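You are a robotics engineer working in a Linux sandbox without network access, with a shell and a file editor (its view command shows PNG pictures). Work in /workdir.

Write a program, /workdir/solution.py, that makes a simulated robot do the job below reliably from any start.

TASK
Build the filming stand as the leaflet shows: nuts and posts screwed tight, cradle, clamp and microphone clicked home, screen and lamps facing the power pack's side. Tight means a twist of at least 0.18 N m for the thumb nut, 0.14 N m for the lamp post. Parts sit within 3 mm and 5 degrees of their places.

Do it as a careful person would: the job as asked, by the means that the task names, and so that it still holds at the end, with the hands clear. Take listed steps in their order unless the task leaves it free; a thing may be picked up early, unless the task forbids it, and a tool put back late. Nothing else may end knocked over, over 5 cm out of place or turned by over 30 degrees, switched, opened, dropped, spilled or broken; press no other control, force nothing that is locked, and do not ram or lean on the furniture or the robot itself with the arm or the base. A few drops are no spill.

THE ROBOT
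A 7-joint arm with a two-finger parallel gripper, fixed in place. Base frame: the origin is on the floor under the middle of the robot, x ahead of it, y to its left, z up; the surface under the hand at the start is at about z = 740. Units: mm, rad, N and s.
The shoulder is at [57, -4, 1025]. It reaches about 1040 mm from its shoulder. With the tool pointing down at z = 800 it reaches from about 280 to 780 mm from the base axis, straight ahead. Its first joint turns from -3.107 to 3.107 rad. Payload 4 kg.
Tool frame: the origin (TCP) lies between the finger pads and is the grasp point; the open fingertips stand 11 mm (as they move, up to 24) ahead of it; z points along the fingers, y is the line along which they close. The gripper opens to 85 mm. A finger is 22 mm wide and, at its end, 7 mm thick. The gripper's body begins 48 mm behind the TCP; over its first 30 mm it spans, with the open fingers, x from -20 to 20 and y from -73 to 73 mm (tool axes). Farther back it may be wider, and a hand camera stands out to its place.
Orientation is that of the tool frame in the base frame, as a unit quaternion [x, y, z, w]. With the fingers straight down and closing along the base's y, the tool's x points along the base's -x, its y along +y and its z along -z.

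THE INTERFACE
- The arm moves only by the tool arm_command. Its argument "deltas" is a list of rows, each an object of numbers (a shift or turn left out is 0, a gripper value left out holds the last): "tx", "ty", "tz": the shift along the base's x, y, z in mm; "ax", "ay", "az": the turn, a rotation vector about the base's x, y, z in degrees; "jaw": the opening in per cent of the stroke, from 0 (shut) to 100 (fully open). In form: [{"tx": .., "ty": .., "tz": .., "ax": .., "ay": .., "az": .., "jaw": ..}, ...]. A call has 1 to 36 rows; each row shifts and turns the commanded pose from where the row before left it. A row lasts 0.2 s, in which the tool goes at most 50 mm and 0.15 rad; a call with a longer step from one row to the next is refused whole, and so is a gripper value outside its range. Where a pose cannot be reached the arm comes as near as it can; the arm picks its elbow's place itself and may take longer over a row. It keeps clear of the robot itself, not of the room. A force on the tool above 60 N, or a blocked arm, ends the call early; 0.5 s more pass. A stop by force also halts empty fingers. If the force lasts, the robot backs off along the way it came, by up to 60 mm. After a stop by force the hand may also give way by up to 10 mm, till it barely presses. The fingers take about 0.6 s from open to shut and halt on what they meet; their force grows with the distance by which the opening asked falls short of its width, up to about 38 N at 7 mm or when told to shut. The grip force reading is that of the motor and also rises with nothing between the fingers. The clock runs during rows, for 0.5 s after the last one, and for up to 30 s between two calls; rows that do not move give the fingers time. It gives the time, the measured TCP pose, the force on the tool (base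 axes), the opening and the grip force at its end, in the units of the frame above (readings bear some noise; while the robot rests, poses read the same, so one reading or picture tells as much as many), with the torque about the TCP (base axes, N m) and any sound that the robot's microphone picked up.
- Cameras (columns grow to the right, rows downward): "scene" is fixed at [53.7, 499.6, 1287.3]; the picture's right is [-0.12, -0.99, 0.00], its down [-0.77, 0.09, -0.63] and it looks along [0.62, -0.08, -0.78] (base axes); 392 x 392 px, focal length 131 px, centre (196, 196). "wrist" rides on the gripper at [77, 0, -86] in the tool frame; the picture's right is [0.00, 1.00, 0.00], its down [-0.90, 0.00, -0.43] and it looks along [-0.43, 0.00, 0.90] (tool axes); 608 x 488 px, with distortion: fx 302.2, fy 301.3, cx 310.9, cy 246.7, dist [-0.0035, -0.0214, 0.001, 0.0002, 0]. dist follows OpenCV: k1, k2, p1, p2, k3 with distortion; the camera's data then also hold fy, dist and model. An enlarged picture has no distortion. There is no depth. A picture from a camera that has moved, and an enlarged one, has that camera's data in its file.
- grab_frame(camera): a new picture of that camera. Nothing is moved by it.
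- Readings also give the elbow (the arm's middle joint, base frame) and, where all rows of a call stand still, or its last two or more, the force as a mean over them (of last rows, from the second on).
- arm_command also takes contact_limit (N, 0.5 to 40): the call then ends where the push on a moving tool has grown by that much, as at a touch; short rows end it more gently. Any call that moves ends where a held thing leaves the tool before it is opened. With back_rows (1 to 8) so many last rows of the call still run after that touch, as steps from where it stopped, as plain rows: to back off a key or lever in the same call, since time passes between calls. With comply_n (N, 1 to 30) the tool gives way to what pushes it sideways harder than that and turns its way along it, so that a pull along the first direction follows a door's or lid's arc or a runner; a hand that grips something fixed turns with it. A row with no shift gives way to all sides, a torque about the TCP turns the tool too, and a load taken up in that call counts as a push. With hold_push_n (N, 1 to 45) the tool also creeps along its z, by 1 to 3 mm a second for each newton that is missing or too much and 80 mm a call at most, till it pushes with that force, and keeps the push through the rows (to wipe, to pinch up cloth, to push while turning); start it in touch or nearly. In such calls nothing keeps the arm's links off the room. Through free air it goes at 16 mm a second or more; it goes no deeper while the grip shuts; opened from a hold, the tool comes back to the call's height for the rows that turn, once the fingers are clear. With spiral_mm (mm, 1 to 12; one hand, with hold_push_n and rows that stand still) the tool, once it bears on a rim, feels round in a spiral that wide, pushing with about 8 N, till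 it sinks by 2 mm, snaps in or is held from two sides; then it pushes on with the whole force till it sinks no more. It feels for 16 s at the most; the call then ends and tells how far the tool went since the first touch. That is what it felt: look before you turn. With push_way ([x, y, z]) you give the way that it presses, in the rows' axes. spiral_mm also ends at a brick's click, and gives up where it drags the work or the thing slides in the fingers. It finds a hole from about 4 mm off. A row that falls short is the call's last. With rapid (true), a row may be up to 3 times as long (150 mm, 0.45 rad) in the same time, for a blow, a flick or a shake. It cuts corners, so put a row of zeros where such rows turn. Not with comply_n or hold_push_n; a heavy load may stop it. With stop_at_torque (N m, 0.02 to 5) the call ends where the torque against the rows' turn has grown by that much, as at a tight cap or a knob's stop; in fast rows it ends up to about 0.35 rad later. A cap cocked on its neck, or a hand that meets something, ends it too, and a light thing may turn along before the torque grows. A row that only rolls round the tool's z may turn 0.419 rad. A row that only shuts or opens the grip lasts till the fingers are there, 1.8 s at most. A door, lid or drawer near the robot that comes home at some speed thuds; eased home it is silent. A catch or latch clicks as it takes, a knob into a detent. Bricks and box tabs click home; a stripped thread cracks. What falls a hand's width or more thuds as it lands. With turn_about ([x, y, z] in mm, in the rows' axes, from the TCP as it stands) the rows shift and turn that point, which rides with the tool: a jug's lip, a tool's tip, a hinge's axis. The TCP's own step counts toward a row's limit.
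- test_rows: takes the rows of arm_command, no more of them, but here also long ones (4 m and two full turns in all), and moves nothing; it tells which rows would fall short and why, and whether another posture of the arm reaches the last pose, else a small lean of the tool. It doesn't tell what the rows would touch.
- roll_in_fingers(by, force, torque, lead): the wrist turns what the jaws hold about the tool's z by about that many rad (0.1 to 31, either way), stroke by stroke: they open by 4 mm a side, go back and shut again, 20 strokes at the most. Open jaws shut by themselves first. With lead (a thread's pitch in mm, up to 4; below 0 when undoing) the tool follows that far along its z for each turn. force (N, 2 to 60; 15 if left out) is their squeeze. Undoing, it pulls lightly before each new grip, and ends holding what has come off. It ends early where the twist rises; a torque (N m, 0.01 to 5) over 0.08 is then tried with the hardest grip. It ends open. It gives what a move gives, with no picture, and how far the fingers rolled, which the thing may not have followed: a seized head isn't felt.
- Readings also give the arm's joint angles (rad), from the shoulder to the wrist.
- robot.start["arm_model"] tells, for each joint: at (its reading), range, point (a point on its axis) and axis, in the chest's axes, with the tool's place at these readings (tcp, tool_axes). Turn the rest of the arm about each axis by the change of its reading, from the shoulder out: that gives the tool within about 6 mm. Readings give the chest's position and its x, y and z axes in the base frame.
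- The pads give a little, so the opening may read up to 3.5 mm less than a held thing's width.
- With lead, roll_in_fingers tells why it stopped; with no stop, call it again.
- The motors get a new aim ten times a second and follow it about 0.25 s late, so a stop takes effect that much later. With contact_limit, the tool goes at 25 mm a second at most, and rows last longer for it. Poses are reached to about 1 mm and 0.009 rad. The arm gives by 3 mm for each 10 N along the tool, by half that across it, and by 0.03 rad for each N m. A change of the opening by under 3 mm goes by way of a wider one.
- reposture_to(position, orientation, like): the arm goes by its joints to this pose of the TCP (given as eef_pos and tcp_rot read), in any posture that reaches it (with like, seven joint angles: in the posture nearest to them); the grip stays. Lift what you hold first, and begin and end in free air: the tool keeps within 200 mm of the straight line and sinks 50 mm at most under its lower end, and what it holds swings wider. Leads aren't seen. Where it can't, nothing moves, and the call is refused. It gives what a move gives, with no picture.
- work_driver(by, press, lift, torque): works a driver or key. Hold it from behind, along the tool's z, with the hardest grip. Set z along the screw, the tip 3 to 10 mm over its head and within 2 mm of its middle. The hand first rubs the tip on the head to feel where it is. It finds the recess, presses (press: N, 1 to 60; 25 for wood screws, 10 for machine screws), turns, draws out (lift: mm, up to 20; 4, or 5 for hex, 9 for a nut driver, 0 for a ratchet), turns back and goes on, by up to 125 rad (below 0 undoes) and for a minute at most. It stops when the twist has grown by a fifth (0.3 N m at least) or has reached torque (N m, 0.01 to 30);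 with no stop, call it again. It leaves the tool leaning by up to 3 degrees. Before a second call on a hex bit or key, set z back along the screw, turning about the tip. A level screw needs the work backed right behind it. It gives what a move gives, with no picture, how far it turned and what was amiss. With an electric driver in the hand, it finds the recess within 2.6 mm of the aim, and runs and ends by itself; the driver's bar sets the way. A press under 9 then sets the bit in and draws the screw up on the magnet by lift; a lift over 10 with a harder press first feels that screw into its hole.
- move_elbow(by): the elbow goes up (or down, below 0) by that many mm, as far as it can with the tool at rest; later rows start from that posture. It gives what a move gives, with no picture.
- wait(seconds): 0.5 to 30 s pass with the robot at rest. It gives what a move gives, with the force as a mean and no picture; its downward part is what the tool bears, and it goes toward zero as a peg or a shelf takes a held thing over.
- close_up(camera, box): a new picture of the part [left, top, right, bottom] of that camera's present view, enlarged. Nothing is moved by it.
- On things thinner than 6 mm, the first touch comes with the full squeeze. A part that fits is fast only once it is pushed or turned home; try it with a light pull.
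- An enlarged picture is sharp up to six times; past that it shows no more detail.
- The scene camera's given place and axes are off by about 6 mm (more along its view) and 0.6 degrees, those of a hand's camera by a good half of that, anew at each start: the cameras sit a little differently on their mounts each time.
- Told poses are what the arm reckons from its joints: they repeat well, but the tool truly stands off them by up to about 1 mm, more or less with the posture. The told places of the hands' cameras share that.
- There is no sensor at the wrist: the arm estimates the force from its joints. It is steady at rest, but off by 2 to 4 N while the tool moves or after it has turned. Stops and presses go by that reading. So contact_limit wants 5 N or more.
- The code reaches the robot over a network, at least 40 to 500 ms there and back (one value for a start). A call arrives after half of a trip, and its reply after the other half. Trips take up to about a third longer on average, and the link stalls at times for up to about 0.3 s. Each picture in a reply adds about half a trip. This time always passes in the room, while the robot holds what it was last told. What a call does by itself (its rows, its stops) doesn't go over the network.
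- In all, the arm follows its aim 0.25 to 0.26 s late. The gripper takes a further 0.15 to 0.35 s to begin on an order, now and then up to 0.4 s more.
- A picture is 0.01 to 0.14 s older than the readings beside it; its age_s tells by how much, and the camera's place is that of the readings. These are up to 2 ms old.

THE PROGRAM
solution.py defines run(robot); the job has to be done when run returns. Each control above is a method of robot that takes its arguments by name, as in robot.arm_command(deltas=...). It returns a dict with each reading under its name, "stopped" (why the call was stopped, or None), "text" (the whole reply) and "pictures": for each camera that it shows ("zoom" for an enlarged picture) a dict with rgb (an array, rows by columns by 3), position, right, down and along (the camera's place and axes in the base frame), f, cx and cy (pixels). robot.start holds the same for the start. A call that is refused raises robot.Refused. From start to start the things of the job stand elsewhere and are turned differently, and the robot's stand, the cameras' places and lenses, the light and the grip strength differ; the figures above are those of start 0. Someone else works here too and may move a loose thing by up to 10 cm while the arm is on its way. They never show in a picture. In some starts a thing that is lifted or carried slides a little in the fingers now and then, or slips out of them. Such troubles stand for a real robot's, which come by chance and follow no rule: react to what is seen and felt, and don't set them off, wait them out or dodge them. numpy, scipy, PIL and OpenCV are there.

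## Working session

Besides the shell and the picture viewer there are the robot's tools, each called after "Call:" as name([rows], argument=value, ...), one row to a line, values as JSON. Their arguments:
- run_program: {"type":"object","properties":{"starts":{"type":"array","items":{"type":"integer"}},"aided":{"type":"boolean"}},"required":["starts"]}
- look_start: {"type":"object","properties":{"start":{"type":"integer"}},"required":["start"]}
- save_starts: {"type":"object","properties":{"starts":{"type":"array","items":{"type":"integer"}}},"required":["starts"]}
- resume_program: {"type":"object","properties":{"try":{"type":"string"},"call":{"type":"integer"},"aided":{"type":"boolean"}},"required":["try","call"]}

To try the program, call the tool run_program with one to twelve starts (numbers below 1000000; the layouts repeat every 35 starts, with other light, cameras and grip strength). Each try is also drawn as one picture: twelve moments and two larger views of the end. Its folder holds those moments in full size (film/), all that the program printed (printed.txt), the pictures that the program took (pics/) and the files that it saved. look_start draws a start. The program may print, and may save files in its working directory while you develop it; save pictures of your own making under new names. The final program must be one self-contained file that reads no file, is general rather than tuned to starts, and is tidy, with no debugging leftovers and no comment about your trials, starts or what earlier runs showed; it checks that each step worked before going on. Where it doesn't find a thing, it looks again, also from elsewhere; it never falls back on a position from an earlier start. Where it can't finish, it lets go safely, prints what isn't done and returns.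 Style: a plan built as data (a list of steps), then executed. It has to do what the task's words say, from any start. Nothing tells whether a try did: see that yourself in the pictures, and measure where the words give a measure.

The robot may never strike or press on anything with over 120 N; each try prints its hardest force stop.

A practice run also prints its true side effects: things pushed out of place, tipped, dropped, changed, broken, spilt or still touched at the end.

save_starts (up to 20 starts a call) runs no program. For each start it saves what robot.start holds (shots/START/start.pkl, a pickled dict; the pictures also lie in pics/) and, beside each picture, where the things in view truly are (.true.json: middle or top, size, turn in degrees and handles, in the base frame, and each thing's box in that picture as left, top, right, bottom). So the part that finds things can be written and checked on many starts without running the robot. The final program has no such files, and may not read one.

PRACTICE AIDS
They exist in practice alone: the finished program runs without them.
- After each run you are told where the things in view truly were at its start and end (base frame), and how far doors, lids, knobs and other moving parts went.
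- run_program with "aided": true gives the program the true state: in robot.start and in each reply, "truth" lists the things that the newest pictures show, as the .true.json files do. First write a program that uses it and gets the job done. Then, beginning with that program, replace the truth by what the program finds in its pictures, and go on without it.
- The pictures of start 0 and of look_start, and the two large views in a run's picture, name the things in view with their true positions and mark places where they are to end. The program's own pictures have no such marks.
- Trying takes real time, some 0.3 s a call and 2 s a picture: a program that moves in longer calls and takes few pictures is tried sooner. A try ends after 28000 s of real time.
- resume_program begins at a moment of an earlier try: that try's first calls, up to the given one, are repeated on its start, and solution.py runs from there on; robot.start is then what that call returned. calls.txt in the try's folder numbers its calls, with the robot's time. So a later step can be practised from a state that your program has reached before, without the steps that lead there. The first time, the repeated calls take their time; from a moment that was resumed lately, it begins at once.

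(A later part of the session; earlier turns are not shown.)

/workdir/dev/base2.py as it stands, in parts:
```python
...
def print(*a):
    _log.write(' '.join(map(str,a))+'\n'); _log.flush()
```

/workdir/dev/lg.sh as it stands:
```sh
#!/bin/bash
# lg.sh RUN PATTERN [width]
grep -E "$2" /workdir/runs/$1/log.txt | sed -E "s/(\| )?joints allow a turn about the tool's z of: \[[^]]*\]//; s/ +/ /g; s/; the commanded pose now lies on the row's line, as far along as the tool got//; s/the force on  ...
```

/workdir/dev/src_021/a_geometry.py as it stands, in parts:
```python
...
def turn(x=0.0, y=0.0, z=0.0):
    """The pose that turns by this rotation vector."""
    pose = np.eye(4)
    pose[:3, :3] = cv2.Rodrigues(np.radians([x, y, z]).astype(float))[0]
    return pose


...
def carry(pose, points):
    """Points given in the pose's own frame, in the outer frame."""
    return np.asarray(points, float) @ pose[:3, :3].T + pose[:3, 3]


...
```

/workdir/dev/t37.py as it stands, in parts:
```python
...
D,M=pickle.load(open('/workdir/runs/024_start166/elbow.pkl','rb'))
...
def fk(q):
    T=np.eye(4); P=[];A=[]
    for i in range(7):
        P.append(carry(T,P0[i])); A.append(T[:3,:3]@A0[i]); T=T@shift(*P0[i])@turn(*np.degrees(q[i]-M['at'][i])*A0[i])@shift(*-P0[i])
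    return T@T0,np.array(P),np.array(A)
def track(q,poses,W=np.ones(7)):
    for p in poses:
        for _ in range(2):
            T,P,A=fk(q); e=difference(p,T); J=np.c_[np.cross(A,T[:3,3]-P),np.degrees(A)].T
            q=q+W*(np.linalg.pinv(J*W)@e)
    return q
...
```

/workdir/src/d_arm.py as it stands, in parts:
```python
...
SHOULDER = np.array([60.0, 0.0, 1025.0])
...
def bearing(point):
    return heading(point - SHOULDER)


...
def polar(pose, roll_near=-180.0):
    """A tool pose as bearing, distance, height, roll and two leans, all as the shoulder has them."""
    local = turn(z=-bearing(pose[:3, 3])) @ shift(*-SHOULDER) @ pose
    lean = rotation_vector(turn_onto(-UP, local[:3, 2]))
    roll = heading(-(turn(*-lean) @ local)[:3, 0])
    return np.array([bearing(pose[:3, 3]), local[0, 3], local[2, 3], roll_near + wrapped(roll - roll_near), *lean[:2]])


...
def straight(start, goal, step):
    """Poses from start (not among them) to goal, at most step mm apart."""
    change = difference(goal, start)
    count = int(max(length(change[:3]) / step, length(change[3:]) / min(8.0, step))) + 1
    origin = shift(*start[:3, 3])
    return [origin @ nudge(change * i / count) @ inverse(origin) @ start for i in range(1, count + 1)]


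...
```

```bash
cd /workdir; sed -n 431,850p src/f_builder.py; cat src/g_plan.py
```

```text
            views = self.study(part)
            if views:
                return part, views
        raise Trouble(f"the {kind.name} does not stay put")

    # ------------------------------------------------------------ holding

    def close_on(self, part, grasp, views):
        """Puts the fingers round the part, watching that it stays where it is, and shuts them."""
        arm, name = self.arm, part.kind.name
        least = 0.14 if part.upset else 0.25

        def look_again():
            views.append(arm.picture(part.corners))
            self.scene.measure(part, views, 1.5, rise=1)
            if self.scene.match(part, views[-1:])[0] < least:
                raise Trouble(f"the {name} has moved")

        part.bad_grasps.append(part.pose @ grasp.hold)
        self.travel(part.pose @ grasp.hold @ shift(z=-grasp.standoff), grasp.opening)
        look_again()
        if arm.move(part.pose @ grasp.hold, 4, contact_limit=10):
            log("  blocked", difference(arm.pose, part.pose @ grasp.hold), state(arm))  #dev
            if length(difference(arm.pose, part.pose @ grasp.hold)[:3]) > 3:
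                raise Trouble(f"something is in the way to the {name}")
        look_again()
        tips, level = lowest(hand(arm.pose, grasp.grip.width)), self.scene.level
        if tips < max(level, lowest([part.body])) + 1 < level + 4:
            swing = lowest(hand(arm.pose, grasp.opening)) - tips
            arm.skim(swing + 3, swing)
        arm.stay(3, opening=0)
        arm.pose = arm.measured()
        log("  shut", difference(inverse(arm.pose) @ part.pose, inverse(grasp.hold)), state(arm))  #dev
        if not max(grasp.grip.width - 4, grasp.grip.width / 2) < arm.opening < grasp.grip.width + 2.5:
            arm.stay(opening=grasp.opening)
            raise Trouble(f"the fingers missed the {name}")
        self.held, self.grasp = part, grasp
        self.in_hand = inverse(squared(inverse(part.pose) @ arm.pose, grasp.grip))
        self.lift(grasp.way_out)
        part.holder, part.upset, part.bad_grasps = None, False, []

    def lift(self, way):
        """Takes the held part through these offsets; one that is caught is left where it was."""
        arm, part, start = self.arm, self.held, self.arm.pose
        for offset in way:
            free = arm.ease(drawn_in(shift(*offset) @ start, 730))
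            log("  lifted", free, state(arm))  #dev
            self.feel_part()
            if not free:
                arm.ease(start)
                self.let_go(start @ self.in_hand)
                part.upset = True
                raise Trouble(f"the {part.kind.name} is caught")

    def has_slipped(self):
        return self.held is not None and self.arm.opening < 0.55 * self.grasp.grip.width

    def feel_part(self):
        if self.held:
            self.scene.place(self.held, self.arm.pose @ self.in_hand)
        if self.has_slipped():
            raise Trouble(f"the {self.held.kind.name} has slipped out")

    def watch_part(self, view):
        """Follows a part that has slid down or swung in the fingers."""
        shape, pose = self.held.kind.shape, view.tool @ self.in_hand
        frame = shift(*carry(pose, self.grasp.grip.point)) @ pointing_down(heading(view.tool[:3, 1]) - 90)

        def fitted(change, spread, reach):
            found = fit(shape, frame @ change @ inverse(frame) @ pose, [view], spread, reach, frame=frame)
            return edge_match(shape, found, view)[0], found

        kept = fitted(np.eye(4), (0.1, 0.1, 0.1, 0.1, 0.2, 0.2), 0.5)[0]
        changes = [shift(z=drop) @ turn(y=swing) for drop in (0, 3, 6, 9, 12, 16, -3, -6) for swing in (0, -7, 7)]
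        fits = [fitted(change, (0.3, 0.1, 2, 0.1, 3, 0.2), 2) for change in changes[:1 if kept > 0.7 else None]]
        match, found = max(fits, key=lambda item: item[0] - length(difference(item[1], pose)[3:]) / 100)
        log("   hold", "SLID" if match > kept + 0.16 else "", difference(inverse(frame) @ found, inverse(frame) @ pose), kept, match, snap(view, (shape, found)))  #dev
        if match > kept + 0.16:
            self.in_hand = inverse(view.tool) @ found
        self.scene.place(self.held, view.tool @ self.in_hand)
        view.fingers.append(self.held.body)

    def look_past_part(self, goal):
        """A view of the held part and the place that it goes to."""
        corners = self.held.kind.shape.corners
        both = np.vstack([carry(goal, corners * [1, 1, 0]), carry(self.arm.pose @ self.in_hand, corners)])
        view = self.arm.picture(both, 18)
        self.watch_part(view)
        return view

    def height_over(self, goal):
        return (self.arm.measured() @ self.in_hand)[2, 3] - goal[2, 3]

    def over(self, goal, height):
        """The tool pose that holds the part this high above the goal."""
        return shift(z=height) @ goal @ inverse(self.in_hand)

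    def lower(self, goal, heights, force=7.0):
        """Lowers the part by way of these heights, and tells whether a touch stopped it."""
        first, *others = [self.over(goal, height) for height in heights]
        stopped = self.arm.follow(straight(self.arm.pose, first, 5) + others, contact_limit=force)
        log("  lowered", bool(stopped), difference(self.arm.measured() @ self.in_hand, goal), state(self.arm))  #dev
        self.feel_part()
        return bool(stopped)

    def let_go(self, pose):
        """Leaves the part, which now has this pose, and draws the hand back."""
        self.scene.place(self.held, pose)
        self.held = None
        self.arm.stay(opening=self.grasp.grip.width + 10)
        self.draw_back()

    def draw_back(self):
        self.arm.move(drawn_in(self.arm.pose @ shift(z=-STANDOFF)), 8)

    def set_down(self, goal):
        self.travel(self.over(goal, 40))
        self.look_past_part(goal)
        self.lower(goal, [*range(40, 5, -5), *np.arange(4, -8, -1.5)])
        if self.height_over(goal) > 8:
            raise Trouble("something lies where the part was to be set down")
        self.held.upset = goal[2, 2] < 0.99
        self.let_go(goal)

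    def put_back(self):
        """Frees the hand: the part goes back to where it was or, failing that, to a free place."""
        part, origin = self.held, self.grasp.origin
        with suppress(Trouble):
            self.set_down(origin)
        for rest in self.scene.rests(part, [origin] if self.held else []):
            self.set_down(rest)

    def shove(self, part):
        """Pushes a part along the table, with the fingers shut."""
        arm = self.arm
        start, offset = choose_shove(self.scene, part)
        log("  SHOVE", polar(start), offset)  #dev
        self.travel(start @ shift(z=-STANDOFF), 0)
        if arm.move(shift(z=3) @ start, 4, contact_limit=8):
            raise Trouble(f"something is in the way to the {part.kind.name}")
        arm.skim(4)
        start = arm.pose
        arm.move(shift(*offset) @ start, 5, contact_limit=8)
        log("  shoved", difference(arm.pose, start), state(arm))  #dev
        part.pose, part.upset = arm.pose @ inverse(start) @ part.pose, True
        arm.move(shift(*-4 * offset / length(offset)) @ arm.pose)
        self.draw_back()

    def rearrange(self, part, seats, rise, views):
        """Brings a part to a free place, by a grasp if there is one."""
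        grasp = choose_regrasp(self.scene, part, seats, rise)
        if grasp:
            self.close_on(part, grasp, views)
            self.set_down(grasp.goal)
        else:
            self.shove(part)

    def take(self, step):
        """Takes a part in a grasp that suits its seat, unless it is there already, and tells it.

        One that is too far or has toppled is set down anew first.
        """
        kind = KINDS[step.kind]
        for _ in range(6):
            part, views = self.find(kind, [(kind.shape, self.seat_of(step))])
            if not step.fast and self.is_seated(step, part, 2):
                return part
            seats = [self.seat_of(step) @ twin for twin in kind.twins]
            rise = step.depth if part.on_stand else 15 if part.holder else 0.5
            direct = fitting_grasp(self.scene, part, seats, rise)
            if direct:
                self.close_on(part, direct, views)
                return part
            self.rearrange(part, seats, rise, views)
        raise Trouble(f"the {kind.name} can't be brought into a good grasp")

    def make_room(self, step):
        """Sets aside the loose parts that stand where this step's part goes, or would be caught under it."""
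        shape, seat = KINDS[step.kind].shape, self.seat_of(step)
        column = [(shape, shift(z=-drop) @ seat) for drop in np.arange(0, seat[2, 3] - self.scene.level, 10)]

        def hinders(part):
            return gap(column[:1], [part.body]) < 2 if part.holder else gap(column, [part.body]) < 10

        for name in sorted({part.kind.name for part in self.scene.loose() if hinders(part)} - {step.kind}):
            for _ in range(KINDS[name].count):
                if any(hinders(part) for part in self.scene.loose(name)):
                    part, views = self.find(KINDS[name], column)
                    self.rearrange(part, [], 15, views)

    # ------------------------------------------------------------ fitting

    def seat_of(self, step):
        base, front = self.built[step.base], heading(self.built["foot"].pose[:3, 0])
        askew = wrapped(heading(base.pose[:3, 0]) - front, 180) if base.kind.period >= 180 else 0
        return shift(*carry(base.pose, step.seat)) @ turn(z=front + askew)

    def goal_of(self, step):
        """That one of the seat's like poses which the grasp was chosen for."""
        seats = [self.seat_of(step) @ twin for twin in KINDS[step.kind].twins]
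        return max(seats, key=lambda seat: seat[:3, 0] @ self.grasp.goal[:3, 0])

    def aim(self, step, doubting):
        """Brings the part just above its seat, with both measured in the same pictures."""
        arm, scene, base = self.arm, self.scene, self.built[step.base]
        views = []
        self.travel(self.over(self.goal_of(step), max(step.depth + 28, scene.level + 75 - self.seat_of(step)[2, 3])))
        for height in (step.depth + 7, step.depth + 3):
            views.append(self.look_past_part(self.goal_of(step)))
            scene.measure(self.built["foot"], views, 2, 0, spin=0.1)
            scene.measure(base, views, 1.2, slide=0.5 if step.tippy else 0.25, spin=1 if step.tippy else 0.05)
            match, share = scene.match(base, views[-1:])
            if doubting and share > 0.12 and match < 0.3:
                raise Trouble(f"the {step.base} has moved")
            arm.move(self.over(self.goal_of(step), height), 5, contact_limit=7)
            self.feel_part()
        arm.pose = arm.measured()

    def probe(self, step):
        """Feels the way into a base that tips easily, by touches under which it must stay still. Tells the goal."""
        arm, base = self.arm, self.built[step.base]

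        def lean():
            view = self.look_past_part(goal)
            seen = settle(*base.body, [view], 4, self.scene.screens(base.body, [view], base))
            return length(difference(seen, base.pose)[:2])

        for aside in ((0, 0), (0, 0.8), (1.2, 0.4), (-1.2, 0.4), (0, -0.8), (2.4, 0.2), (-2.4, 0.2)):
            goal = self.seat_of(step) @ shift(*aside) @ inverse(self.seat_of(step)) @ self.goal_of(step)
            touched = self.lower(goal, step.depth + np.arange(6 if any(aside) else 3, -11, -2.0), 5)
            leaning = lean()  #dev
            log("  probe", aside, touched, leaning)  #dev
            if not touched and lean() < 2:
                return goal
            arm.move(self.over(goal, step.depth + 6), 4)
        raise Trouble(f"the {step.kind} did not go in")

    def insert(self, step):
        """Lowers the part onto its seat or its thread; where it bears on a rim, it feels for the way in.

        Tells whether it was felt to be home; if not, it is far enough in to sink home when let go.
        """
        arm = self.arm
        goal = self.probe(step) if step.tippy else self.goal_of(step)

        def home():
            return "snap" in arm.heard if step.click else self.height_over(goal) < step.thread + 1.8

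        def entered():
            return not step.fast and self.height_over(goal) < step.depth - 8

        entry = np.arange(step.depth + 3, max(step.depth - 6, step.thread + 3), -1.5) - 14 * step.tippy
        landing = step.thread + np.arange(3, -5, -1.5)
        self.lower(goal, [*entry, *np.arange(entry[-1] - 3, landing[0], -4), *landing])
        if not home():
            self.look_past_part(goal)
        for width in (2, 3.5):
            if not home() and not step.tippy and not (entered() and width > 2):
                arm.stay(8, hold_push_n=22 if step.click else 9, spiral_mm=width, push_way=[0, 0, -1])
                log("  spiral", difference(arm.measured() @ self.in_hand, goal), state(arm))  #dev
                self.feel_part()
        if not (home() or entered()):
            raise Trouble(f"the {step.kind} did not go in")
        return home()

    def run_down(self, step):
        """Spins the part most of the way down its thread, in long strokes with a light grip."""
        arm, width = self.arm, self.grasp.grip.width
        bottom = (self.seat_of(step) @ self.grasp.hold)[2, 3]
        left = 360 * step.thread / PITCH - 100
        for _ in range(12):
            begin = polar(arm.pose)[3]
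            stroke = min(left, begin + 337)
            arm.roll(stroke, PITCH * stroke / 360, stop_at_torque=0.3)
            left -= begin - polar(arm.pose)[3]
            log("  stroke", left, self.height_over(self.seat_of(step)), state(arm))  #dev
            arm.stay(opening=width + 9)
            back = 30 * int(((-22 if left > 20 else -90) - polar(arm.pose)[3]) / 30)
            arm.roll(-back, arm.pose[2, 3] - bottom - 0.5 - PITCH * left / 360)
            if left <= 20:
                return
            arm.stay(opening=width - 5)

    def tighten(self, step):
        """Turns the part on till its twist stops the wrist, then firms it up by as much as that reading may err."""
        def stops(by, torque):
            reply = self.arm.call("roll_in_fingers", by=by, force=25, torque=torque, lead=PITCH)
            log("  rolled", by, torque, self.height_over(self.seat_of(step)), state(self.arm))  #dev
            return "torque asked" in reply["text"]

        stopped = 0
        for _ in range(6):
            if stops(1 if stopped % 2 else 8, step.twist + 0.05):
                stopped += 1
                if stops(0.7, step.twist + 0.15) or stopped == 2:
                    return
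            else:
                stopped = 0
        raise Trouble(f"the {step.kind} does not get tight")

    def is_seated(self, step, part, slack):
        """Whether the part's pose is its seat, within slack mm."""
        miss = part.middle - carry(self.seat_of(step), part.kind.shape.middle)
        turned = wrapped(heading(part.pose[:3, 0]) - heading(self.built["foot"].pose[:3, 0]), part.kind.period or 1)
        if length(miss) < 30: log("  seated", step.name, miss, turned, angle_between(part.pose[:3, 2], UP))  #dev
        return (length(miss) < slack and angle_between(part.pose[:3, 2], UP) < 2 + slack
                and (abs(turned) < 1 + slack or step.thread > 0))

    def check(self, step, part, views):
        """Whether the part sits at its seat: plainly by these views, or else by close ones from two sides."""
        def sits(least, slack, **freedom):
            seat = part.pose
            good = (self.scene.measure(part, views, 3, least, spin=3, **freedom) >= least
                    and self.is_seated(step, part, slack))
            self.scene.place(part, seat)
            return good

        if views and not part.kind.two_faced and sits(PLAIN, 2.5):
            return True
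        views = self.look_round(part, 110)
        self.scene.measure(self.built["foot"], views, 3, 0.5)
        return sits(0.3, 5) if step.fast else sits(PRESENT, 3, rise=3, tilt=2)

    def fit_part(self, step, doubting):
        """Fits the held part and lets go of it. Tells a view of it, if it was felt to be home."""
        part, self.arm.heard = self.held, ""
        self.aim(step, doubting)
        home = self.insert(step)
        part.holder, part.upset = self.built[step.base], True
        try:
            if step.thread:
                self.run_down(step)
                self.tighten(step)
        finally:
            self.let_go(self.goal_of(step))
        return [self.arm.picture(part.corners, 15)] if home else []

    def attempt(self, step):
        fresh = self.held is None
        if fresh:
            self.make_room(step)
        part = self.held or self.take(step)
        views = self.fit_part(step, fresh) if self.held else []
        part.holder, part.upset = self.built[step.base], False
        if not self.check(step, part, views):
            part.upset = True
            raise Trouble(f"the {step.name} does not sit right")
        part.fitted = True
        self.built[step.name] = part

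    def inspect(self, views):
        """Goes over the stand; a step whose part has left its seat counts as undone, with all that rests on it."""
        for step in self.plan:
            part = self.built.get(step.name)
            if not part or step.locked or step.thread or self.scene.match(part, views)[1] < 0.15:
                continue
            if not self.check(step, part, views):
                log("  UNDONE", step.name)  #dev
                part.upset = True
                for each in (part, *self.scene.riders(part)):
                    each.fitted = False
                self.built = {name: thing for name, thing in self.built.items() if thing.fitted}

    def recover(self, step, regrasp):
        """Gets the hand into free air and looks for what may have changed."""
        arm, part = self.arm, self.held
        arm.pause()
        slipped = self.has_slipped()
        if slipped:
            self.held = None
            self.scene.forget(part)
            half_home = shift(z=step.depth / 2) @ self.grasp.goal
            self.scene.former[part.kind] += [self.grasp.origin, self.grasp.goal, half_home]
        if self.held:
            self.lift([(step.depth + 10) * UP])
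        else:
            self.draw_back()
        views = self.find_stand()
        if slipped:
            self.seek(part.middle)
        self.inspect(views)
        if self.held and (regrasp or not self.grasp.direct or step is not self.undone[0]):
            self.put_back()

    @property
    def undone(self):
        return [step for step in self.plan if step.name not in self.built]

    def build(self):
        """Works off the plan's first undone step, again and again, till a last look over the stand finds none."""
        tries, trouble = Counter(), None
        while self.undone:
            step = self.undone[0]
            tries[step.name] += 1
            if tries[step.name] > 9 or isinstance(trouble, Impasse):
                raise trouble or Trouble(f"the {step.name} does not stay in its place")
            try:
                if trouble:
                    self.recover(step, tries[step.name] % 3 == 1)
                if not trouble: save(self)  #dev
                trouble = None
                log("STEP", self.undone[0].name)  #dev
                self.attempt(self.undone[0])
                if not self.undone:
                    save(self)  #dev
                    self.inspect(self.find_stand())
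            except Trouble as new:
                log("TROUBLE", new)  #dev
                trouble = new

    def withdraw(self):
        """Puts back what the hand still holds, and raises the hand clear of the work."""
        if self.held and not self.has_slipped():
            with suppress(Trouble):
                self.lift([30 * UP])
                self.put_back()
        if self.held:
            self.arm.ease(shift(z=self.scene.level - lowest(self.load(self.arm.pose))) @ self.arm.pose, 7)
            self.let_go(self.arm.pose @ self.in_hand)
        self.arm.move(drawn_in(shift(z=max(0.0, self.scene.level + 330 - self.arm.pose[2, 3])) @ self.arm.pose, 700))


# ---------------------------------------------------------------- the leaflet's steps

SIDES = (("left", -1), ("right", 1))
PLAN = [
    Step("remote", "remote", "foot", (55, -36, 14), 5),
    Step("power pack", "power pack", "foot", (-30, -36, 14), 6),
    *[Step(f"{side} spacer", "spacer", "foot", (94 * sign, 28, 14), 58, locked=True) for side, sign in SIDES],
    Step("cross bar", "cross bar", "foot", (0, 28, 49), 23, locked=True),
    *[Step(f"{side} thumb nut", "thumb nut", "foot", (94 * sign, 28, 57), 15, thread=7.5, twist=0.18)
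      for side, sign in SIDES],
    *[Step(f"{side} lamp post", "lamp post", "cross bar", (148 * sign, 0, 8), 9, thread=3.7, twist=0.14)
      for side, sign in SIDES],
    Step("cradle", "cradle", "cross bar", (0, 0, 8), 7, click=True),
    *[Step(f"{side} lamp", "lamp", f"{side} lamp post", (0, 0, 45), 11) for side, _ in SIDES],
    *[Step(f"{side} filter", "filter", f"{side} lamp", (0, -15.2, 4), 44, tippy=True) for side, _ in SIDES],
    Step("phone", "phone", "cradle", (0, 0, 5), 40, locked=True),
    Step("clamp", "clamp", "cradle", (0, 0, 62), 8, click=True),
    Step("microphone", "microphone", "clamp", (0, 0, 15), 9, click=True),
    Step("windscreen", "windscreen", "microphone", (0, 0, 22), 18),
]


def run(robot):
    robot = Spy(robot)  #dev
    builder = Builder(robot, PLAN)
    try:
        if not restore(builder):  #dev
            builder.arm.unfold()  #dedent
            builder.find_foot()  #dedent
            builder.survey()  #dedent
        builder.build()
    except Exception as trouble:
        print(f"Not done: {', '.join(step.name for step in builder.undone)} ({trouble})")
    with suppress(Trouble):
        builder.withdraw()
```

```bash
cd /workdir; dev/lg.sh 027_start214 'STEP|TROUBLE|elbow|travel|NOTE|INDUCED|grasp cost' 170 | head -60; ls runs/027_start212; sed -n 440,452p runs/027_start212/calls.txt | cut -c1-300
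```

```text
[1 2] travel [ 478.4 384.7 1050. 142.6 180. ] rows 1 6 None 
[3 8] travel [448.8 360.5 930. 142.8 180. ] rows 1 4 None 
[6 12] travel [448.8 360.5 930. 42.8 180. ] rows 1 14 None 
[8 16] travel [448.8 360.5 930. -57.2 180. ] rows 1 14 None 
[11 29] travel [ 115. 538.2 1039. -75.8 180. ] rows 1 11 None 
[13 31] travel [ 284.7 368.6 1039. -101.4 180. ] rows 1 7 None 
[15 34] travel [ 454.4 198.9 1039. -133.2 180. ] rows 1 7 None 
[17 36] travel [ 624.2 29.2 1039. -157. 180. ] rows 1 7 None 
[19 39] travel [ 733.3 191.8 1028.8 -143.5 165. ] rows 1 6 None 
[21 41] travel [ 594.8 354. 1034.5 -126.2 170. ] rows 1 7 None 
[23 44] travel [ 453. 531.4 1037.9 -106.4 175. ] rows 1 7 None 
[25 46] travel [ 274.4 648.4 1028.8 -87.7 165. ] rows 1 6 None 
[26 46] STEP remote
[27 81] travel [ 484.4 77.9 916.5 -149.6 180. ] rows 1 19 None 
[28 81] grasp cost 0.08 ((0, 0, 11), 30, 50, array([ 10.37, 431.62, -254.53, -175.43, 0. , 0. ]), array([ 0. , 0. , 18.5]), True)
[29 88] travel [484.6 77.7 812.5 14.9 180. ] rows 1 23 None 
[35 98] travel [461.6 298. 845.3 45. 179.8] rows 3 7 None 
[43 109] STEP power pack
[44 112] travel [678.4 123.7 921. 11.3 180. ] rows 1 9 None 
[45 112] grasp cost 1.12 ((0, 0, 17), 30, 50, array([ 11.32, 630.23, -253.03, -113.05, 0. , 0. ]), array([ 0. , 0. , 18.5]), True)
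[46 117] travel [678. 123.7 814. 78.3 180. ] rows 1 10 None 
[52 127] travel [399.9 357.5 847.6 135.1 179.8] rows 4 12 None 
[60 138] STEP left spacer
[61 140] travel [323.4 337.4 926.5 132. 180. ] rows 1 4 None 
[62 140] grasp cost 0.11 ((0, 0, 25), 22, 42, array([ 52.02, 427.89, -246.4 , -173.62, 0. , 0. ]), array([ 0. , 0. , 18.5]), True)
[63 145] travel [323.3 337.3 820.6 58.4 180. ] rows 1 11 None 
[69 154] travel [400.4 447.3 879.3 60. 179.9] rows 3 5 None 
[77 168] STEP right spacer
[78 170] travel [365.1 261.5 926.5 40.6 180. ] rows 2 6 None 
[79 170] grasp cost 0.19 ((0, 0, 25), 22, 42, array([ 40.57, 401.67, -246.4 , -191.29, 0. , 0. ]), array([ 0. , 0. , 18.5]), True)
[80 174] travel [365.1 261.2 820.6 29.3 180. ] rows 1 4 None 
[86 183] travel [533.5 314.8 878.8 45. 180. ] rows 3 6 None 
[94 196] STEP cross bar
[95 199] travel [555. 466.1 928.5 63.3 180. ] rows 2 5 None 
[96 199] grasp cost 1.35 ((0, 0, 4), 30, 50, array([ 43.28, 679.45, -254.03, -260.73, 0. , 0. ]), array([ 0., 0., 33.]), True)
[97 205] travel [554.7 465.8 813. -37.5 180. ] rows 1 14 None 
[103 215] NOTE arm_command heard: thud
[105 218] INDUCED cross bar 4 3 27 [535.9 447.2 855.5 -0.2 179.6]
[105 218] TROUBLE the cross bar has slipped out
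[108 226] travel [ 447.2 361.5 1034.9 103. 180. ] rows 1 15 None 
[110 230] travel [ 447.2 361.5 1034.9 -17. 180. ] rows 1 17 None 
[112 237] travel [ 518.9 431.2 1028. 163.1 175. ] rows 1 25 None 
[114 242] travel [ 518.9 431.2 1028. 43.2 175. ] rows 1 17 None 
[116 246] travel [ 518.9 431.2 1028. -76.7 175. ] rows 1 17 None 
[118 281] travel [ 530.5 442.4 1004.2 63.3 175. ] rows 1 19 None 
[120 285] travel [ 530.5 442.4 1004.2 163.1 175. ] rows 1 14 None 
[122 293] travel [ 530.5 442.4 1004.2 -96.7 175. ] rows 1 35 None 
[123 293] STEP cross bar
[124 319] travel [546.2 457. 929.8 -96.8 180. ] rows 1 3 None 
[126 325] travel [ 530.7 442.4 1003.9 63.3 175. ] rows 1 22 None 
[128 329] travel [ 530.7 442.4 1003.9 163.1 175. ] rows 1 14 None 
[130 337] travel [ 530.7 442.4 1003.9 -96.7 175. ] rows 1 35 None 
[131 337] grasp cost 7.58 ((0, 0, 4), 30, 50, array([ 43.23, 667.3 , -252.97, -239.16, 0. , 0. ]), array([ 0. , 0. , 18.5]), True)
[132 371] travel [546.2 457.1 814. -15.9 180. ] rows 1 12 None 
[138 384] travel [466.7 382.5 861.1 135.1 179.8] rows 4 21 None 
[149 415] STEP left thumb nut
[150 418] travel [ 109. 503.2 916.6 -175.6 180. ] rows 1 10 None 
[151 418] grasp cost 0.05 ((0, 0, 10), 27, 47, array([ 84.4 , 504.98, -257.7 , -177.23, 0. , 0. ]), array([ 0. , 0. , 18.5]), True)
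[152 423] travel [109.3 502.6 809.3 87.2 180. ] rows 1 14 None 
[158 433] travel [400.7 447.8 867.6 60. 180. ] rows 3 9 None 
calls.txt
film
film.png
log.txt
pics
printed.txt
snaps.pkl
solution.py
states.pkl
truth.pkl
440 1088.8 s arm_command
441 1089.9 s wait
442 1091.5 s arm_command
443 1092.6 s wait
444 1094.4 s arm_command
445 1097.8 s arm_command
446 1097.9 s close_up
447 1101.7 s arm_command
448 1102.8 s wait
449 1103.8 s arm_command
450 1104.9 s wait
451 1106.0 s wait
452 1107.0 s arm_command
```

```bash
cd /workdir; dev/lg.sh 027_start214 'STEP|TROUBLE|elbow|travel|NOTE|INDUCED|grasp cost' 150 | awk -F'[][ ]' '$2>190' | head -75
```

```text
[199 563] STEP right thumb nut
[200 566] travel [274.1 491.5 916.6 66.5 180. ] rows 1 5 None 
[201 566] grasp cost 0.17 ((0, 0, 10), 27, 47, array([ 66.46, 535.48, -257.7 , -190.04, 0. , 0. ]), array([ 0. , 0. , 18.5]), True)
[202 570] travel [273.9 490.9 809.3 56.4 180. ] rows 1 4 None 
[208 578] NOTE arm_command heard: thud
[210 581] INDUCED right thumb nut 3 4 13 [380.5 443.9 864.7 46.2 179.8]
[210 581] TROUBLE the thumb nut has slipped out
[213 587] travel [ 446.9 361.2 1034.9 103. 180. ] rows 1 9 None 
[215 592] travel [ 446.9 361.2 1034.9 -17. 180. ] rows 1 17 None 
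[217 599] travel [ 380.3 443.6 1029. 174.2 180. ] rows 1 26 None 
[219 604] travel [ 380.3 443.6 1029. 54.2 180. ] rows 1 17 None 
[221 608] travel [ 380.3 443.6 1029. -65.8 180. ] rows 1 17 None 
[224 628] travel [ 295.6 501.2 872.4 -135.2 180. ] rows 1 39 None 
[226 635] travel [295.6 501.2 832.4 -15.2 180. ] rows 1 32 None 
[228 639] travel [295.6 501.2 872.4 84.8 180. ] rows 1 14 None 
[229 639] STEP right thumb nut
[230 648] travel [295.3 501.2 916.8 84.8 180. ] rows 1 3 None 
[232 654] travel [295.3 501.2 871.8 -95.2 180. ] rows 1 25 None 
[234 657] travel [295.3 501.2 871.8 -15.2 180. ] rows 1 12 None 
[236 662] travel [295.3 501.2 871.8 104.8 180. ] rows 1 17 None 
[237 662] grasp cost inf None
[237 662] grasp cost 50.64 ((0, 0, 10), 27, 47, array([ 65.36, 544.51, -257.79, -29.49, -17.03, -30.58]), array([ 0. , 0. , 18.5]), False)
[238 694] elbow [269. -24. 322.] [61. 40. -9. 84. 10. 53. 46.]
[239 695] elbow [253. -21. 336.] [ 62. 37. -11. 94. 20. 42. 58.]
[240 696] elbow [243. -11. 343.] [ 65. 36. -10. 102. 33. 32. 65.]
[241 698] elbow [238. 26. 346.] [ 74. 35. -2. 110. 49. 23. 68.]
[242 699] elbow [230. 96. 339.] [ 90. 36. 16. 117. 75. 13. 57.]
[243 701] elbow [246. 123. 318.] [ 94. 41. 20. 120. 107. 12. 29.]
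[243 701] travel [ 267.6 480.7 801.6 -144.2 145. ] rows 1 16 None 
[249 709] elbow [208. 203. 304.] [111. 43. 50. 116. 109. -10. 27.]
[251 712] elbow [207. 242. 276.] [117. 48. 58. 111. 129. -19. -20.]
[253 716] elbow [212. 240. 272.] [118. 49. 56. 106. 150. -24. -64.]
[255 719] elbow [220. 254. 253.] [119. 52. 58. 100. 156. -33. -94.]
[257 722] elbow [228. 276. 221.] [ 121. 58. 62. 94. 155. -42. -118.]
[259 725] elbow [240. 282. 200.] [ 122. 61. 63. 88. 158. -50. -144.]
[261 727] elbow [252. 291. 170.] [ 122. 65. 66. 82. 158. -58. -169.]
[263 730] elbow [266. 325. 24.] [ 125. 86. 96. 76. 130. -80. -175.]
[265 732] elbow [ 300. 272. -114.] [ 117. 105. 132. 72. 102. -107. -175.]
[267 734] travel [192.3 545.2 803.6 -30. 124.9] rows 3 34 it fell short F[2.9, -0.5, -2.5] T[0.64, 0.41, -0.61] w26.0 g43.2  [222.8 531.9 844.4 52. 13
[268 736] elbow [ 313. 251. -128.] [ 114. 107. 140. 72. 96. -112. -175.]
[270 738] travel [192.3 545.2 803.6 -30. 124.9] rows 1 12 it fell short F[3.3, -0.7, -1.5] T[0.85, 0.51, -0.67] w26.0 g42.7  [222.3 531.9 851.6 51. 13
[270 738] TROUBLE the arm stopped on its way (it fell short)
[273 742] elbow [306. 288. -19.] [ 113. 92. 123. 74. 110. -103. -155.]
[275 745] elbow [257. 238. 234.] [ 104. 55. 74. 74. 149. -78. -148.]
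[277 748] elbow [233. 111. 332.] [ 78. 37. 39. 71. 169. -78. -136.]
[278 750] elbow [224. 63. 351.] [ 61. 33. 33. 67. 163. -85. -107.]
[279 750] elbow [224. 64. 351.] [ 61. 33. 33. 67. 163. -85. -108.]
[279 750] travel [ 447.2 361.5 1034.9 103. 180. ] rows 1 12 None 
[282 756] travel [ 447.2 361.5 1034.9 -17. 180. ] rows 1 17 it fell short F[-1.5, 0.3, 0.3] T[0.03, -0.3, 0.12] w26.0 g42.6  [ 447. 360.1 1034.1 3.4 1
[284 758] travel [ 447.2 361.5 1034.9 -17. 180. ] rows 1 4 it fell short F[-1.2, 0.0, 0.1] T[0.02, -0.27, 0.12] w26.0 g42.5  [ 446.8 359.4 1034.1 2.9 
[284 758] TROUBLE the arm stopped on its way (it fell short)
[290 768] travel [ 447.2 361.5 1034.9 103. 180. ] rows 1 14 it fell short F[-3.1, 1.1, 0.2] T[-0.26, -0.48, 0.38] w26.0 g42.6  [ 446.5 358.9 1029.1 10
[291 770] travel [ 447.2 361.5 1034.9 103. 180. ] rows 1 2 None 
[294 775] travel [ 447.2 361.5 1034.9 -17. 180. ] rows 1 17 it fell short F[-0.1, 0.3, 0.1] T[0.01, 0.16, 0.16] w26.0 g43.4  [ 446.5 360.2 1034.1 3.4 
[296 777] travel [ 447.2 361.5 1034.9 -17. 180. ] rows 1 4 it fell short F[0.0, 0.1, -0.2] T[0.08, 0.12, 0.22] w26.0 g43.1  [ 446.5 360.1 1034. 2.9 17
[296 777] TROUBLE the arm stopped on its way (it fell short)
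[303 786] NOTE arm_command heard: thud
[305 788] TROUBLE the thumb nut is caught
[310 794] travel [ 447.2 361.5 1114.9 103. 180. ] rows 1 14 it fell short F[0.9, -0.5, 0.7] T[0.11, 0.31, 0.05] w85.2 g0.0  [ 445.7 356.6 1053.6 3.8 1
[311 798] travel [ 447.2 361.5 1114.9 103. 180. ] rows 1 14 None 
[314 803] travel [ 447.2 361.5 1074.9 -17. 180. ] rows 1 17 it fell short F[0.4, 0.9, 0.3] T[-0.25, 0.14, 0.23] w85.2 g0.0  [ 446.6 361.2 1082.3 8.6 1
[316 805] travel [ 447.2 361.5 1074.9 -17. 180. ] rows 1 5 it fell short F[0.6, 0.9, 0.5] T[-0.19, 0.07, 0.21] w85.2 g0.1  [ 445.7 359.9 1081.2 8.1 17
[316 805] TROUBLE the arm stopped on its way (it fell short)
[320 812] travel [ 447.2 361.5 1034.9 103. 180. ] rows 1 14 None 
[323 817] travel [ 447.2 361.5 1074.9 -17. 180. ] rows 1 17 it fell short F[0.8, -0.7, 1.9] T[0.18, 0.12, 0.06] w85.2 g0.1  [ 446.1 360.1 1066.8 6.4 1
[325 819] travel [ 447.2 361.5 1074.9 -17. 180. ] rows 1 4 it fell short F[0.8, -0.7, 1.6] T[0.12, 0.19, 0.05] w85.2 g0.1  [ 446.1 359.5 1066.4 6.4 17
[325 819] TROUBLE the arm stopped on its way (it fell short)
[329 826] travel [ 447.2 361.5 1034.9 103. 180. ] rows 1 14 None 
[332 831] travel [ 447.2 361.5 1074.9 -17. 180. ] rows 1 17 it fell short F[0.9, 0.7, 0.8] T[-0.15, 0.25, 0.1] w85.2 g0.1  [ 446.7 359.5 1066.1 6.5 17
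[334 834] travel [ 447.2 361.5 1074.9 -17. 180. ] rows 1 5 it fell short F[0.9, 1.0, 0.7] T[-0.14, 0.14, 0.11] w85.2 g0.1  [ 446.1 357.7 1065.8 6. 179
[334 834] TROUBLE the arm stopped on its way (it fell short)
[338 841] travel [ 447.2 361.5 1034.9 103. 180. ] rows 1 14 None 
[341 846] travel [ 447.2 361.5 1074.9 -17. 180. ] rows 1 17 it fell short F[1.5, 0.4, -0.7] T[-0.02, 0.27, 0.1] w85.2 g0.1  [ 446.2 359.8 1065.8 6.3 1
[343 848] travel [ 447.2 361.5 1074.9 -17. 180. ] rows 1 4 it fell short F[1.5, 0.4, -0.5] T[-0.04, 0.27, 0.1] w85.2 g0.1  [ 446.2 359.8 1065.7 6.3 17
[343 848] TROUBLE the arm stopped on its way (it fell short)
```

```bash
cd /workdir; dev/lg.sh 027_start212 'STEP|TROUBLE|elbow|travel|NOTE|INDUCED|grasp cost' 190 | awk -F'[][ ]' '$2>335 && $2<356' ; cat dev/t37.py; cat dev/hooks.py | head -120
```

```text
[340 889] travel [647.7 264.7 920.4 64.2 180. ] rows 1 3 None 
[342 893] travel [647.7 264.7 835.4 -35.8 180. ] rows 1 14 None 
[344 897] travel [647.7 264.7 835.4 64.2 180. ] rows 1 14 None 
[346 900] travel [647.7 264.7 835.4 164.2 180. ] rows 1 14 None 
[347 900] grasp cost 164.18 ((0, 0, 10), 22.2, 42.2, array([ 24.55, 632.29, -251.27, -151.27, -36.24, 6.3 ]), array([ 0. , 0. , 18.5]), False)
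[348 910] elbow [ 372. -118. 156.] [ 8. 69. -61. 51. 59. 86. 99.]
[349 911] elbow [380. -85. 160.] [ 14. 68. -56. 48. 60. 89. 77.]
[350 912] elbow [386. -47. 161.] [ 20. 68. -49. 44. 60. 93. 56.]
[351 914] elbow [392. -13. 150.] [ 25. 70. -45. 39. 62. 98. 35.]
[352 915] elbow [396. 21. 141.] [ 30. 71. -39. 36. 63. 101. 15.]
[353 916] elbow [401. 45. 120.] [ 34. 74. -35. 32. 63. 102. 2.]
[354 917] elbow [405. 45. 104.] [ 34. 76. -34. 34. 63. 99. -1.]
[354 917] travel [628.7 287. 807.4 47.3 143.2] rows 1 19 None 
exec(open('/workdir/dev/lib.py').read())
D,M=pickle.load(open('/workdir/runs/024_start166/elbow.pkl','rb'))
P0=np.array(M['point'])+[0,0,1025]; A0=np.array(M['axis']); T0=shift(*(np.array(M['tcp'])+[0,0,1025])); T0[:3,:3]=np.array(M['tool_axes']).T
def fk(q):
    T=np.eye(4); P=[];A=[]
    for i in range(7):
        P.append(carry(T,P0[i])); A.append(T[:3,:3]@A0[i]); T=T@shift(*P0[i])@turn(*np.degrees(q[i]-M['at'][i])*A0[i])@shift(*-P0[i])
    return T@T0,np.array(P),np.array(A)
def track(q,poses,W=np.ones(7)):
    for p in poses:
        for _ in range(2):
            T,P,A=fk(q); e=difference(p,T); J=np.c_[np.cross(A,T[:3,3]-P),np.degrees(A)].T
            q=q+W*(np.linalg.pinv(J*W)@e)
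    return q
def path(a,b,n=25): return [from_polar(v) for v in np.linspace(a,b,n)]
q0=np.array(D[2][2]); a=np.array([10,520,-120,-180,0,0.])
if __name__=='__main__':
  for s,f in ((40,0),(-40,0),(10,-60),(30,-35),(25,15)): print(s,f,np.degrees(track(q0,path(a,[10,520,-120,-180,s,f]))).round(),round(sway(from_polar([10,520,-120,-180,s,f]))))
  q1=track(np.radians([0,36,0,83,0,61,0]),[from_polar([0,520,-120,-180,0,0])]*4)
  for out in (350,450,550,650):
    q2=track(q1,path([0,520,-120,-180,0,0],[0,out,-160,-180,0,0],6)); print('out',out)
    for f in (20,0,-15,-30,-45,-55,-65):
        row=[]
        for s in (5,10,20,30,40,50,60):
            g=[0,out,-160,-180,s,f]; e=[0,out,-265,-180,s,f]
            if not 258<length(wrist_of(from_polar(e)))<727: row.append('    -    '); continue
            q=track(q2,path([0,out,-160,-180,0,0],g,14)+path(g,e,5)); T,P,A=fk(q); el=SHOULDER-421*A[2]
            row.append(f'{-el[1]:4.0f}/{sway(from_polar(e)):3.0f} ')
        print(f'{f:4d}',''.join(row))


# ---- development hooks
import pickle as _pk, base64 as _b64, time as _tm
np.set_printoptions(suppress=True, linewidth=250, precision=2)
_LOG = open("log.txt", "w"); _N = [0, 0.0]; _T0 = _tm.time()
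def log(*a):
    _LOG.write(f"[{_N[0]} {_N[1]:.0f}] " + " ".join(f"{x:.2f}" if isinstance(x, float) else str(np.array(x)) if isinstance(x, tuple) and all(isinstance(y, float) for y in x) else str(x) for x in a) + "\n"); _LOG.flush()
def brief(p): return np.r_[p[:3, 3], heading(p[:3, 0]), angle_between(p[:3, 2], [0, 0, 1])].round(1)
def state(arm):
    r = arm.reply
    extra = [l for l in r["text"].split("\n") if l.split(":")[0] not in ("time", "eef_pos", "tcp_rot", "force", "wrist_torque", "gripper_width", "finger_force", "joint angles", "elbow", "chest position", "chest axes")]
    return f"F{r['force']} T{r['wrist_torque']} w{r['gripper_width']} g{r['finger_force']} " + " | ".join(extra)
def snap(view, body, screens=()):
    im = np.clip(255 * (view.rgb[..., ::-1] / 255.) ** (1 / 1.5), 0, 255).astype(np.uint8).copy()
    t = Trace(view, *body, 1, [*view.fingers, *screens])
    if t.share:
        for p, h in zip(t.pixels, t.hits()): cv2.circle(im, tuple(np.round(p * 16).astype(int)), 16, (0, 255, 0) if h > .5 else (0, 0, 255), -1, cv2.LINE_AA, 4)
    view.n = getattr(view, "n", -1) + 1
    name = f"v{_N[0]}{'abcdefghijklmnopqrstuvwxyz'[view.n % 26]}"
    _SNAPS[name] = (cv2.imencode(".jpg", im[::-1, ::-1])[1].tobytes(), body[1], view.mount.pose, view.fingers[0][1], [k for k, v in KINDS.items() if v.shape is body[0]], [([k for k, v in KINDS.items() if v.shape is s], p) for s, p in screens])
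    _pk.dump((name, _SNAPS.pop(name)), _SF); _SF.flush()
    return name
_TF = open("truth.pkl", "wb"); _SNAPS = {}; _LT = []; _SF = open("snaps.pkl", "wb"); _ST = {}
class Spy:
    def __init__(s, r): s.r = r; s.start = r.start; s.Refused = r.Refused
    def __getattr__(s, n):
        def f(**k):
            _N[0] += 1
            rep = getattr(s.r, n)(**k); _N[1] = rep.get("time", _N[1])
            if rep.get("truth"): _pk.dump((_N[0], rep["truth"]), _TF); _TF.flush(); _LT[:] = rep["truth"]
            for l in rep["text"].split("\n"):
                if l.startswith("heard") and "snap" not in l or l.startswith("stopped") and not any(w in l for w in ("as much as was asked", "torque", "sank")): log("NOTE", n, l)
            return rep
        return f
def save(b):
    T = b.scene.things
    _ST[_N[0]] = dict(mount=b.arm.mount.pose, offset=b.arm.offset, level=b.scene.level, front=b.scene.front, ground=b.scene.ground.points[b.scene.ground.vertices], lens={k: v for k, v in b.arm.lens.items() if k != "rgb"},
        things=[(t.kind.name, t.pose, T.index(t.holder) if t.holder in T else None, t.fitted) for t in T], built={k: T.index(v) for k, v in b.built.items()},
        reply={k: v for k, v in b.arm.reply.items() if k not in ("pictures", "truth")}, n=_N[0])
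    _pk.dump(_ST, open("states.pkl", "wb")); log("SAVED", _N[0], "real", round(_tm.time() - _T0), "cpu", round(_tm.process_time()))
_STATE = None
def restore(b):
    if not _STATE: return False
    d = _STATE; b.arm.mount.pose = d["mount"]; b.arm.offset = d["offset"]; b.scene.level = d["level"]; b.scene.front = d.get("front", 0); b.arm.pose = b.arm.measured()
    T = b.scene.things = [Thing(KINDS[n], p, None, f) for n, p, h, f in d["things"]]
    for t, x in zip(T, d["things"]): t.holder = None if x[2] is None else T[x[2]]
    b.scene.note_ground()
    if "ground" in d: b.scene.ground = ConvexHull(d["ground"])
    b.built = {k: T[i] for k, i in d["built"].items()}; _N[0] = d["n"]
    return True
_Spy0 = Spy.__init__
def _spy_init(s, r):
    _Spy0(s, r)
    if _STATE: s.start = {**_STATE["reply"], **r.start, "pictures": {"wrist": {**_STATE["lens"], "rgb": np.zeros((488, 608, 3), np.uint8)}}}
Spy.__init__ = _spy_init
```

```bash
cd /workdir; cat dev/lib.py | head -40; cat > dev/t38.py <<'EOF'
__name__='x'
exec(open('/workdir/dev/t37.py').read())
print(np.degrees(M['range']).round())
def elbow(q):
    T,P,A=fk(q); return carry(turn(z=-bearing(T[:3,3])),P[3]-SHOULDER)
def show(q): print(elbow(q).round(), np.degrees(q).round(), polar(fk(q)[0]).round())
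for a,seq in ((np.radians([61,40,-9,84,10,53,46]),[[62,37,-11,94,20,42,58],[65,36,-10,102,33,32,65],[74,35,-2,110,49,23,68],[90,36,16,117,75,13,57],[94,41,20,120,107,12,29],[111,43,50,116,109,-10,27],[117,48,58,111,129,-19,-20],[118,49,56,106,150,-24,-64],[119,52,58,100,156,-33,-94]]),
   (np.radians([31,71,-35,37,63,101,2]),[[22,59,-41,60,63,85,-15],[11,49,-43,87,72,58,-39],[2,44,-41,109,109,36,-85],[-17,64,-62,122,154,56,-111]])):
    q=a; show(q); prev=fk(a)[0]
    for s in seq:
        g=fk(np.radians(s))[0]
        q=track(q,straight(prev,g,3)); prev=g
        show(q); print('     real',s)
EOF
export OMP_NUM_THREADS=1 OPENBLAS_NUM_THREADS=1; python3 dev/t38.py
```

```text
import glob,pickle,json,os,sys,time
for _f in sorted(glob.glob('/workdir/src/[a-f]_*.py')): exec(compile(open(_f).read(),_f,'exec'))
np.set_printoptions(suppress=True,linewidth=200,precision=2)
sys.path.insert(0,'/workdir/dev')
from mont import mont
def load(path,mount):
    d=pickle.load(open(path+'.pkl','rb'))
    if 'cam' in d:
        c=dict(d['cam']); c['rgb']=cv2.imread(path+'.png')[...,::-1].copy(); v=View(c,mount,d['last']['gripper_width']); v.truth=d['truth']
    else:
        v=View(list(d['pictures'].values())[0],mount,85.2); v.truth=d.get('truth')
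    return v
def draw(v,items,scale=2,fing=True):
    im=cv2.resize(v.rgb[...,::-1],None,fx=scale,fy=scale,interpolation=cv2.INTER_CUBIC)
    im=np.clip(255*(im/255.)**(1/1.6),0,255).astype(np.uint8)
    for sh,pose in items:
        t=Trace(v,sh,pose,1,v.fingers if fing else ())
        if not t.share: continue
        for p,h in zip(t.pixels,t.hits()):
            cv2.circle(im,tuple(np.round(((p+.5)*scale-.5)*16).astype(int)),16,(0,255,0) if h>.5 else (0,0,255),-1,cv2.LINE_AA,4)
    return im[::-1,::-1].copy()
def tile(ims,cols,out='/workdir/pics/m.png'):
    h=max(i.shape[0] for i in ims); w=max(i.shape[1] for i in ims)
    ims=[cv2.copyMakeBorder(i,0,h-i.shape[0],0,w-i.shape[1],0) for i in ims]
    while len(ims)%cols: ims.append(ims[0]*0)
    cv2.imwrite(out,np.vstack([np.hstack(ims[i:i+cols]) for i in range(0,len(ims),cols)]))
def rect(v,frame,xs,ys,ppm,grid=10):
    X,Y=np.meshgrid(np.arange(xs[0],xs[1],1/ppm),np.arange(ys[1],ys[0],-1/ppm))
    px,_=v.project(carry(frame,np.stack([X,Y,0*X],-1)))
    im=cv2.remap(v.rgb[...,::-1],px.astype(np.float32),None,cv2.INTER_CUBIC)
    im=np.clip(255*(im/255.)**(1/1.7),0,255).astype(np.uint8)
    gx=np.arange(np.ceil(xs[0]/grid)*grid,xs[1],grid); gy=np.arange(np.ceil(ys[0]/grid)*grid,ys[1],grid)
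    for x in gx:
        cv2.putText(im,f'{x:g}',(int((x-xs[0])*ppm)-8,10),0,0.35,(0,255,255))
        for y in gy: cv2.drawMarker(im,(int(round((x-xs[0])*ppm)),int(round((ys[1]-y)*ppm))),(255,255,0),cv2.MARKER_CROSS,4)
    for y in gy: cv2.putText(im,f'{y:g}',(0,int((ys[1]-y)*ppm)+4),0,0.35,(0,255,255))
    return im
def calib(items,mount,reach=5,fix=None):
    """items: [shape,pose,views,spread]"""
    n=len(items); strayed=np.zeros(6*n+6); spread=np.r_[np.hstack([i[3] for i in items]),4,4,4,.6,.6,.6]
[[-175.  175.]
 [-126.  126.]
 [-175.  175.]
 [   2.  145.]
 [-175.  175.]
 [-117.  117.]
 [-175.  175.]]
[268. -25. 323.] [61. 40. -9. 84. 10. 53. 46.] [  65.  549. -158. -126.   -2.   -4.]
[251. -21. 337.] [ 62.  37. -11.  94.  20.  42.  58.] [  65.  538. -169. -103.   -6.  -10.]
     real [62, 37, -11, 94, 20, 42, 58]
[246.  -7. 341.] [ 65.  36. -10. 102.  33.  32.  65.] [  66.  535. -183.  -82.   -9.  -16.]
     real [65, 36, -10, 102, 33, 32, 65]
[240.  25. 345.] [ 74.  35.  -3. 110.  50.  23.  67.] [  66.  527. -193.  -59.  -13.  -21.]
     real [74, 35, -2, 110, 49, 23, 68]
[230.  92. 340.] [ 89.  36.  15. 117.  76.  14.  56.] [  66.  526. -196.  -38.  -17.  -28.]
     real [90, 36, 16, 117, 75, 13, 57]
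[249. 120. 317.] [ 93.  41.  18. 120. 106.  13.  30.] [  66.  518. -227.  -31.  -18.  -29.]
     real [94, 41, 20, 120, 107, 12, 29]
[224.  97. 343.] [ 90.  35.  18. 115.  76.  12.  67.] [  65.  548. -176.  -28.  -16.  -31.]
     real [111, 43, 50, 116, 109, -10, 27]
[232.  87. 340.] [ 88.  36.  12. 110.  58.  21.  61.] [  67.  551. -175.  -54.  -20.  -27.]
     real [117, 48, 58, 111, 129, -19, -20]
[240.  97. 331.] [ 91.  38.  12. 105.  46.  29.  48.] [  68.  550. -177.  -77.  -23.  -23.]
     real [118, 49, 56, 106, 150, -24, -64]
[248. 113. 321.] [94. 40. 15. 99. 37. 36. 34.] [  69.  552. -175. -101.  -26.  -18.]
     real [119, 52, 58, 100, 156, -33, -94]
[395.  38. 141.] [ 31.  71. -35.  37.  63. 101.   2.] [  25.  635. -168. -151.  -37.    6.]
[357. -21. 223.] [ 22.  59. -40.  60.  62.  84. -15.] [  25.  634. -142. -156.  -29.   -6.]
     real [22, 59, -41, 60, 63, 85, -15]
[303. -73. 283.] [ 12.  48. -41.  87.  71.  57. -39.] [  24.  629. -149. -161.  -19.  -23.]
     real [11, 49, -43, 87, 72, 58, -39]
[263. -98. 313.] [  5.  42. -37. 109. 109.  33. -87.] [  24.  623. -152. -167.   -8.  -41.]
     real [2, 44, -41, 109, 109, 36, -85]
[ 276. -216.  232.] [ -12.   57.  -52.  122.  158.   52. -123.] [  24.  627. -148. -173.    3.  -59.]
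     real [-17, 64, -62, 122, 154, 56, -111]
```

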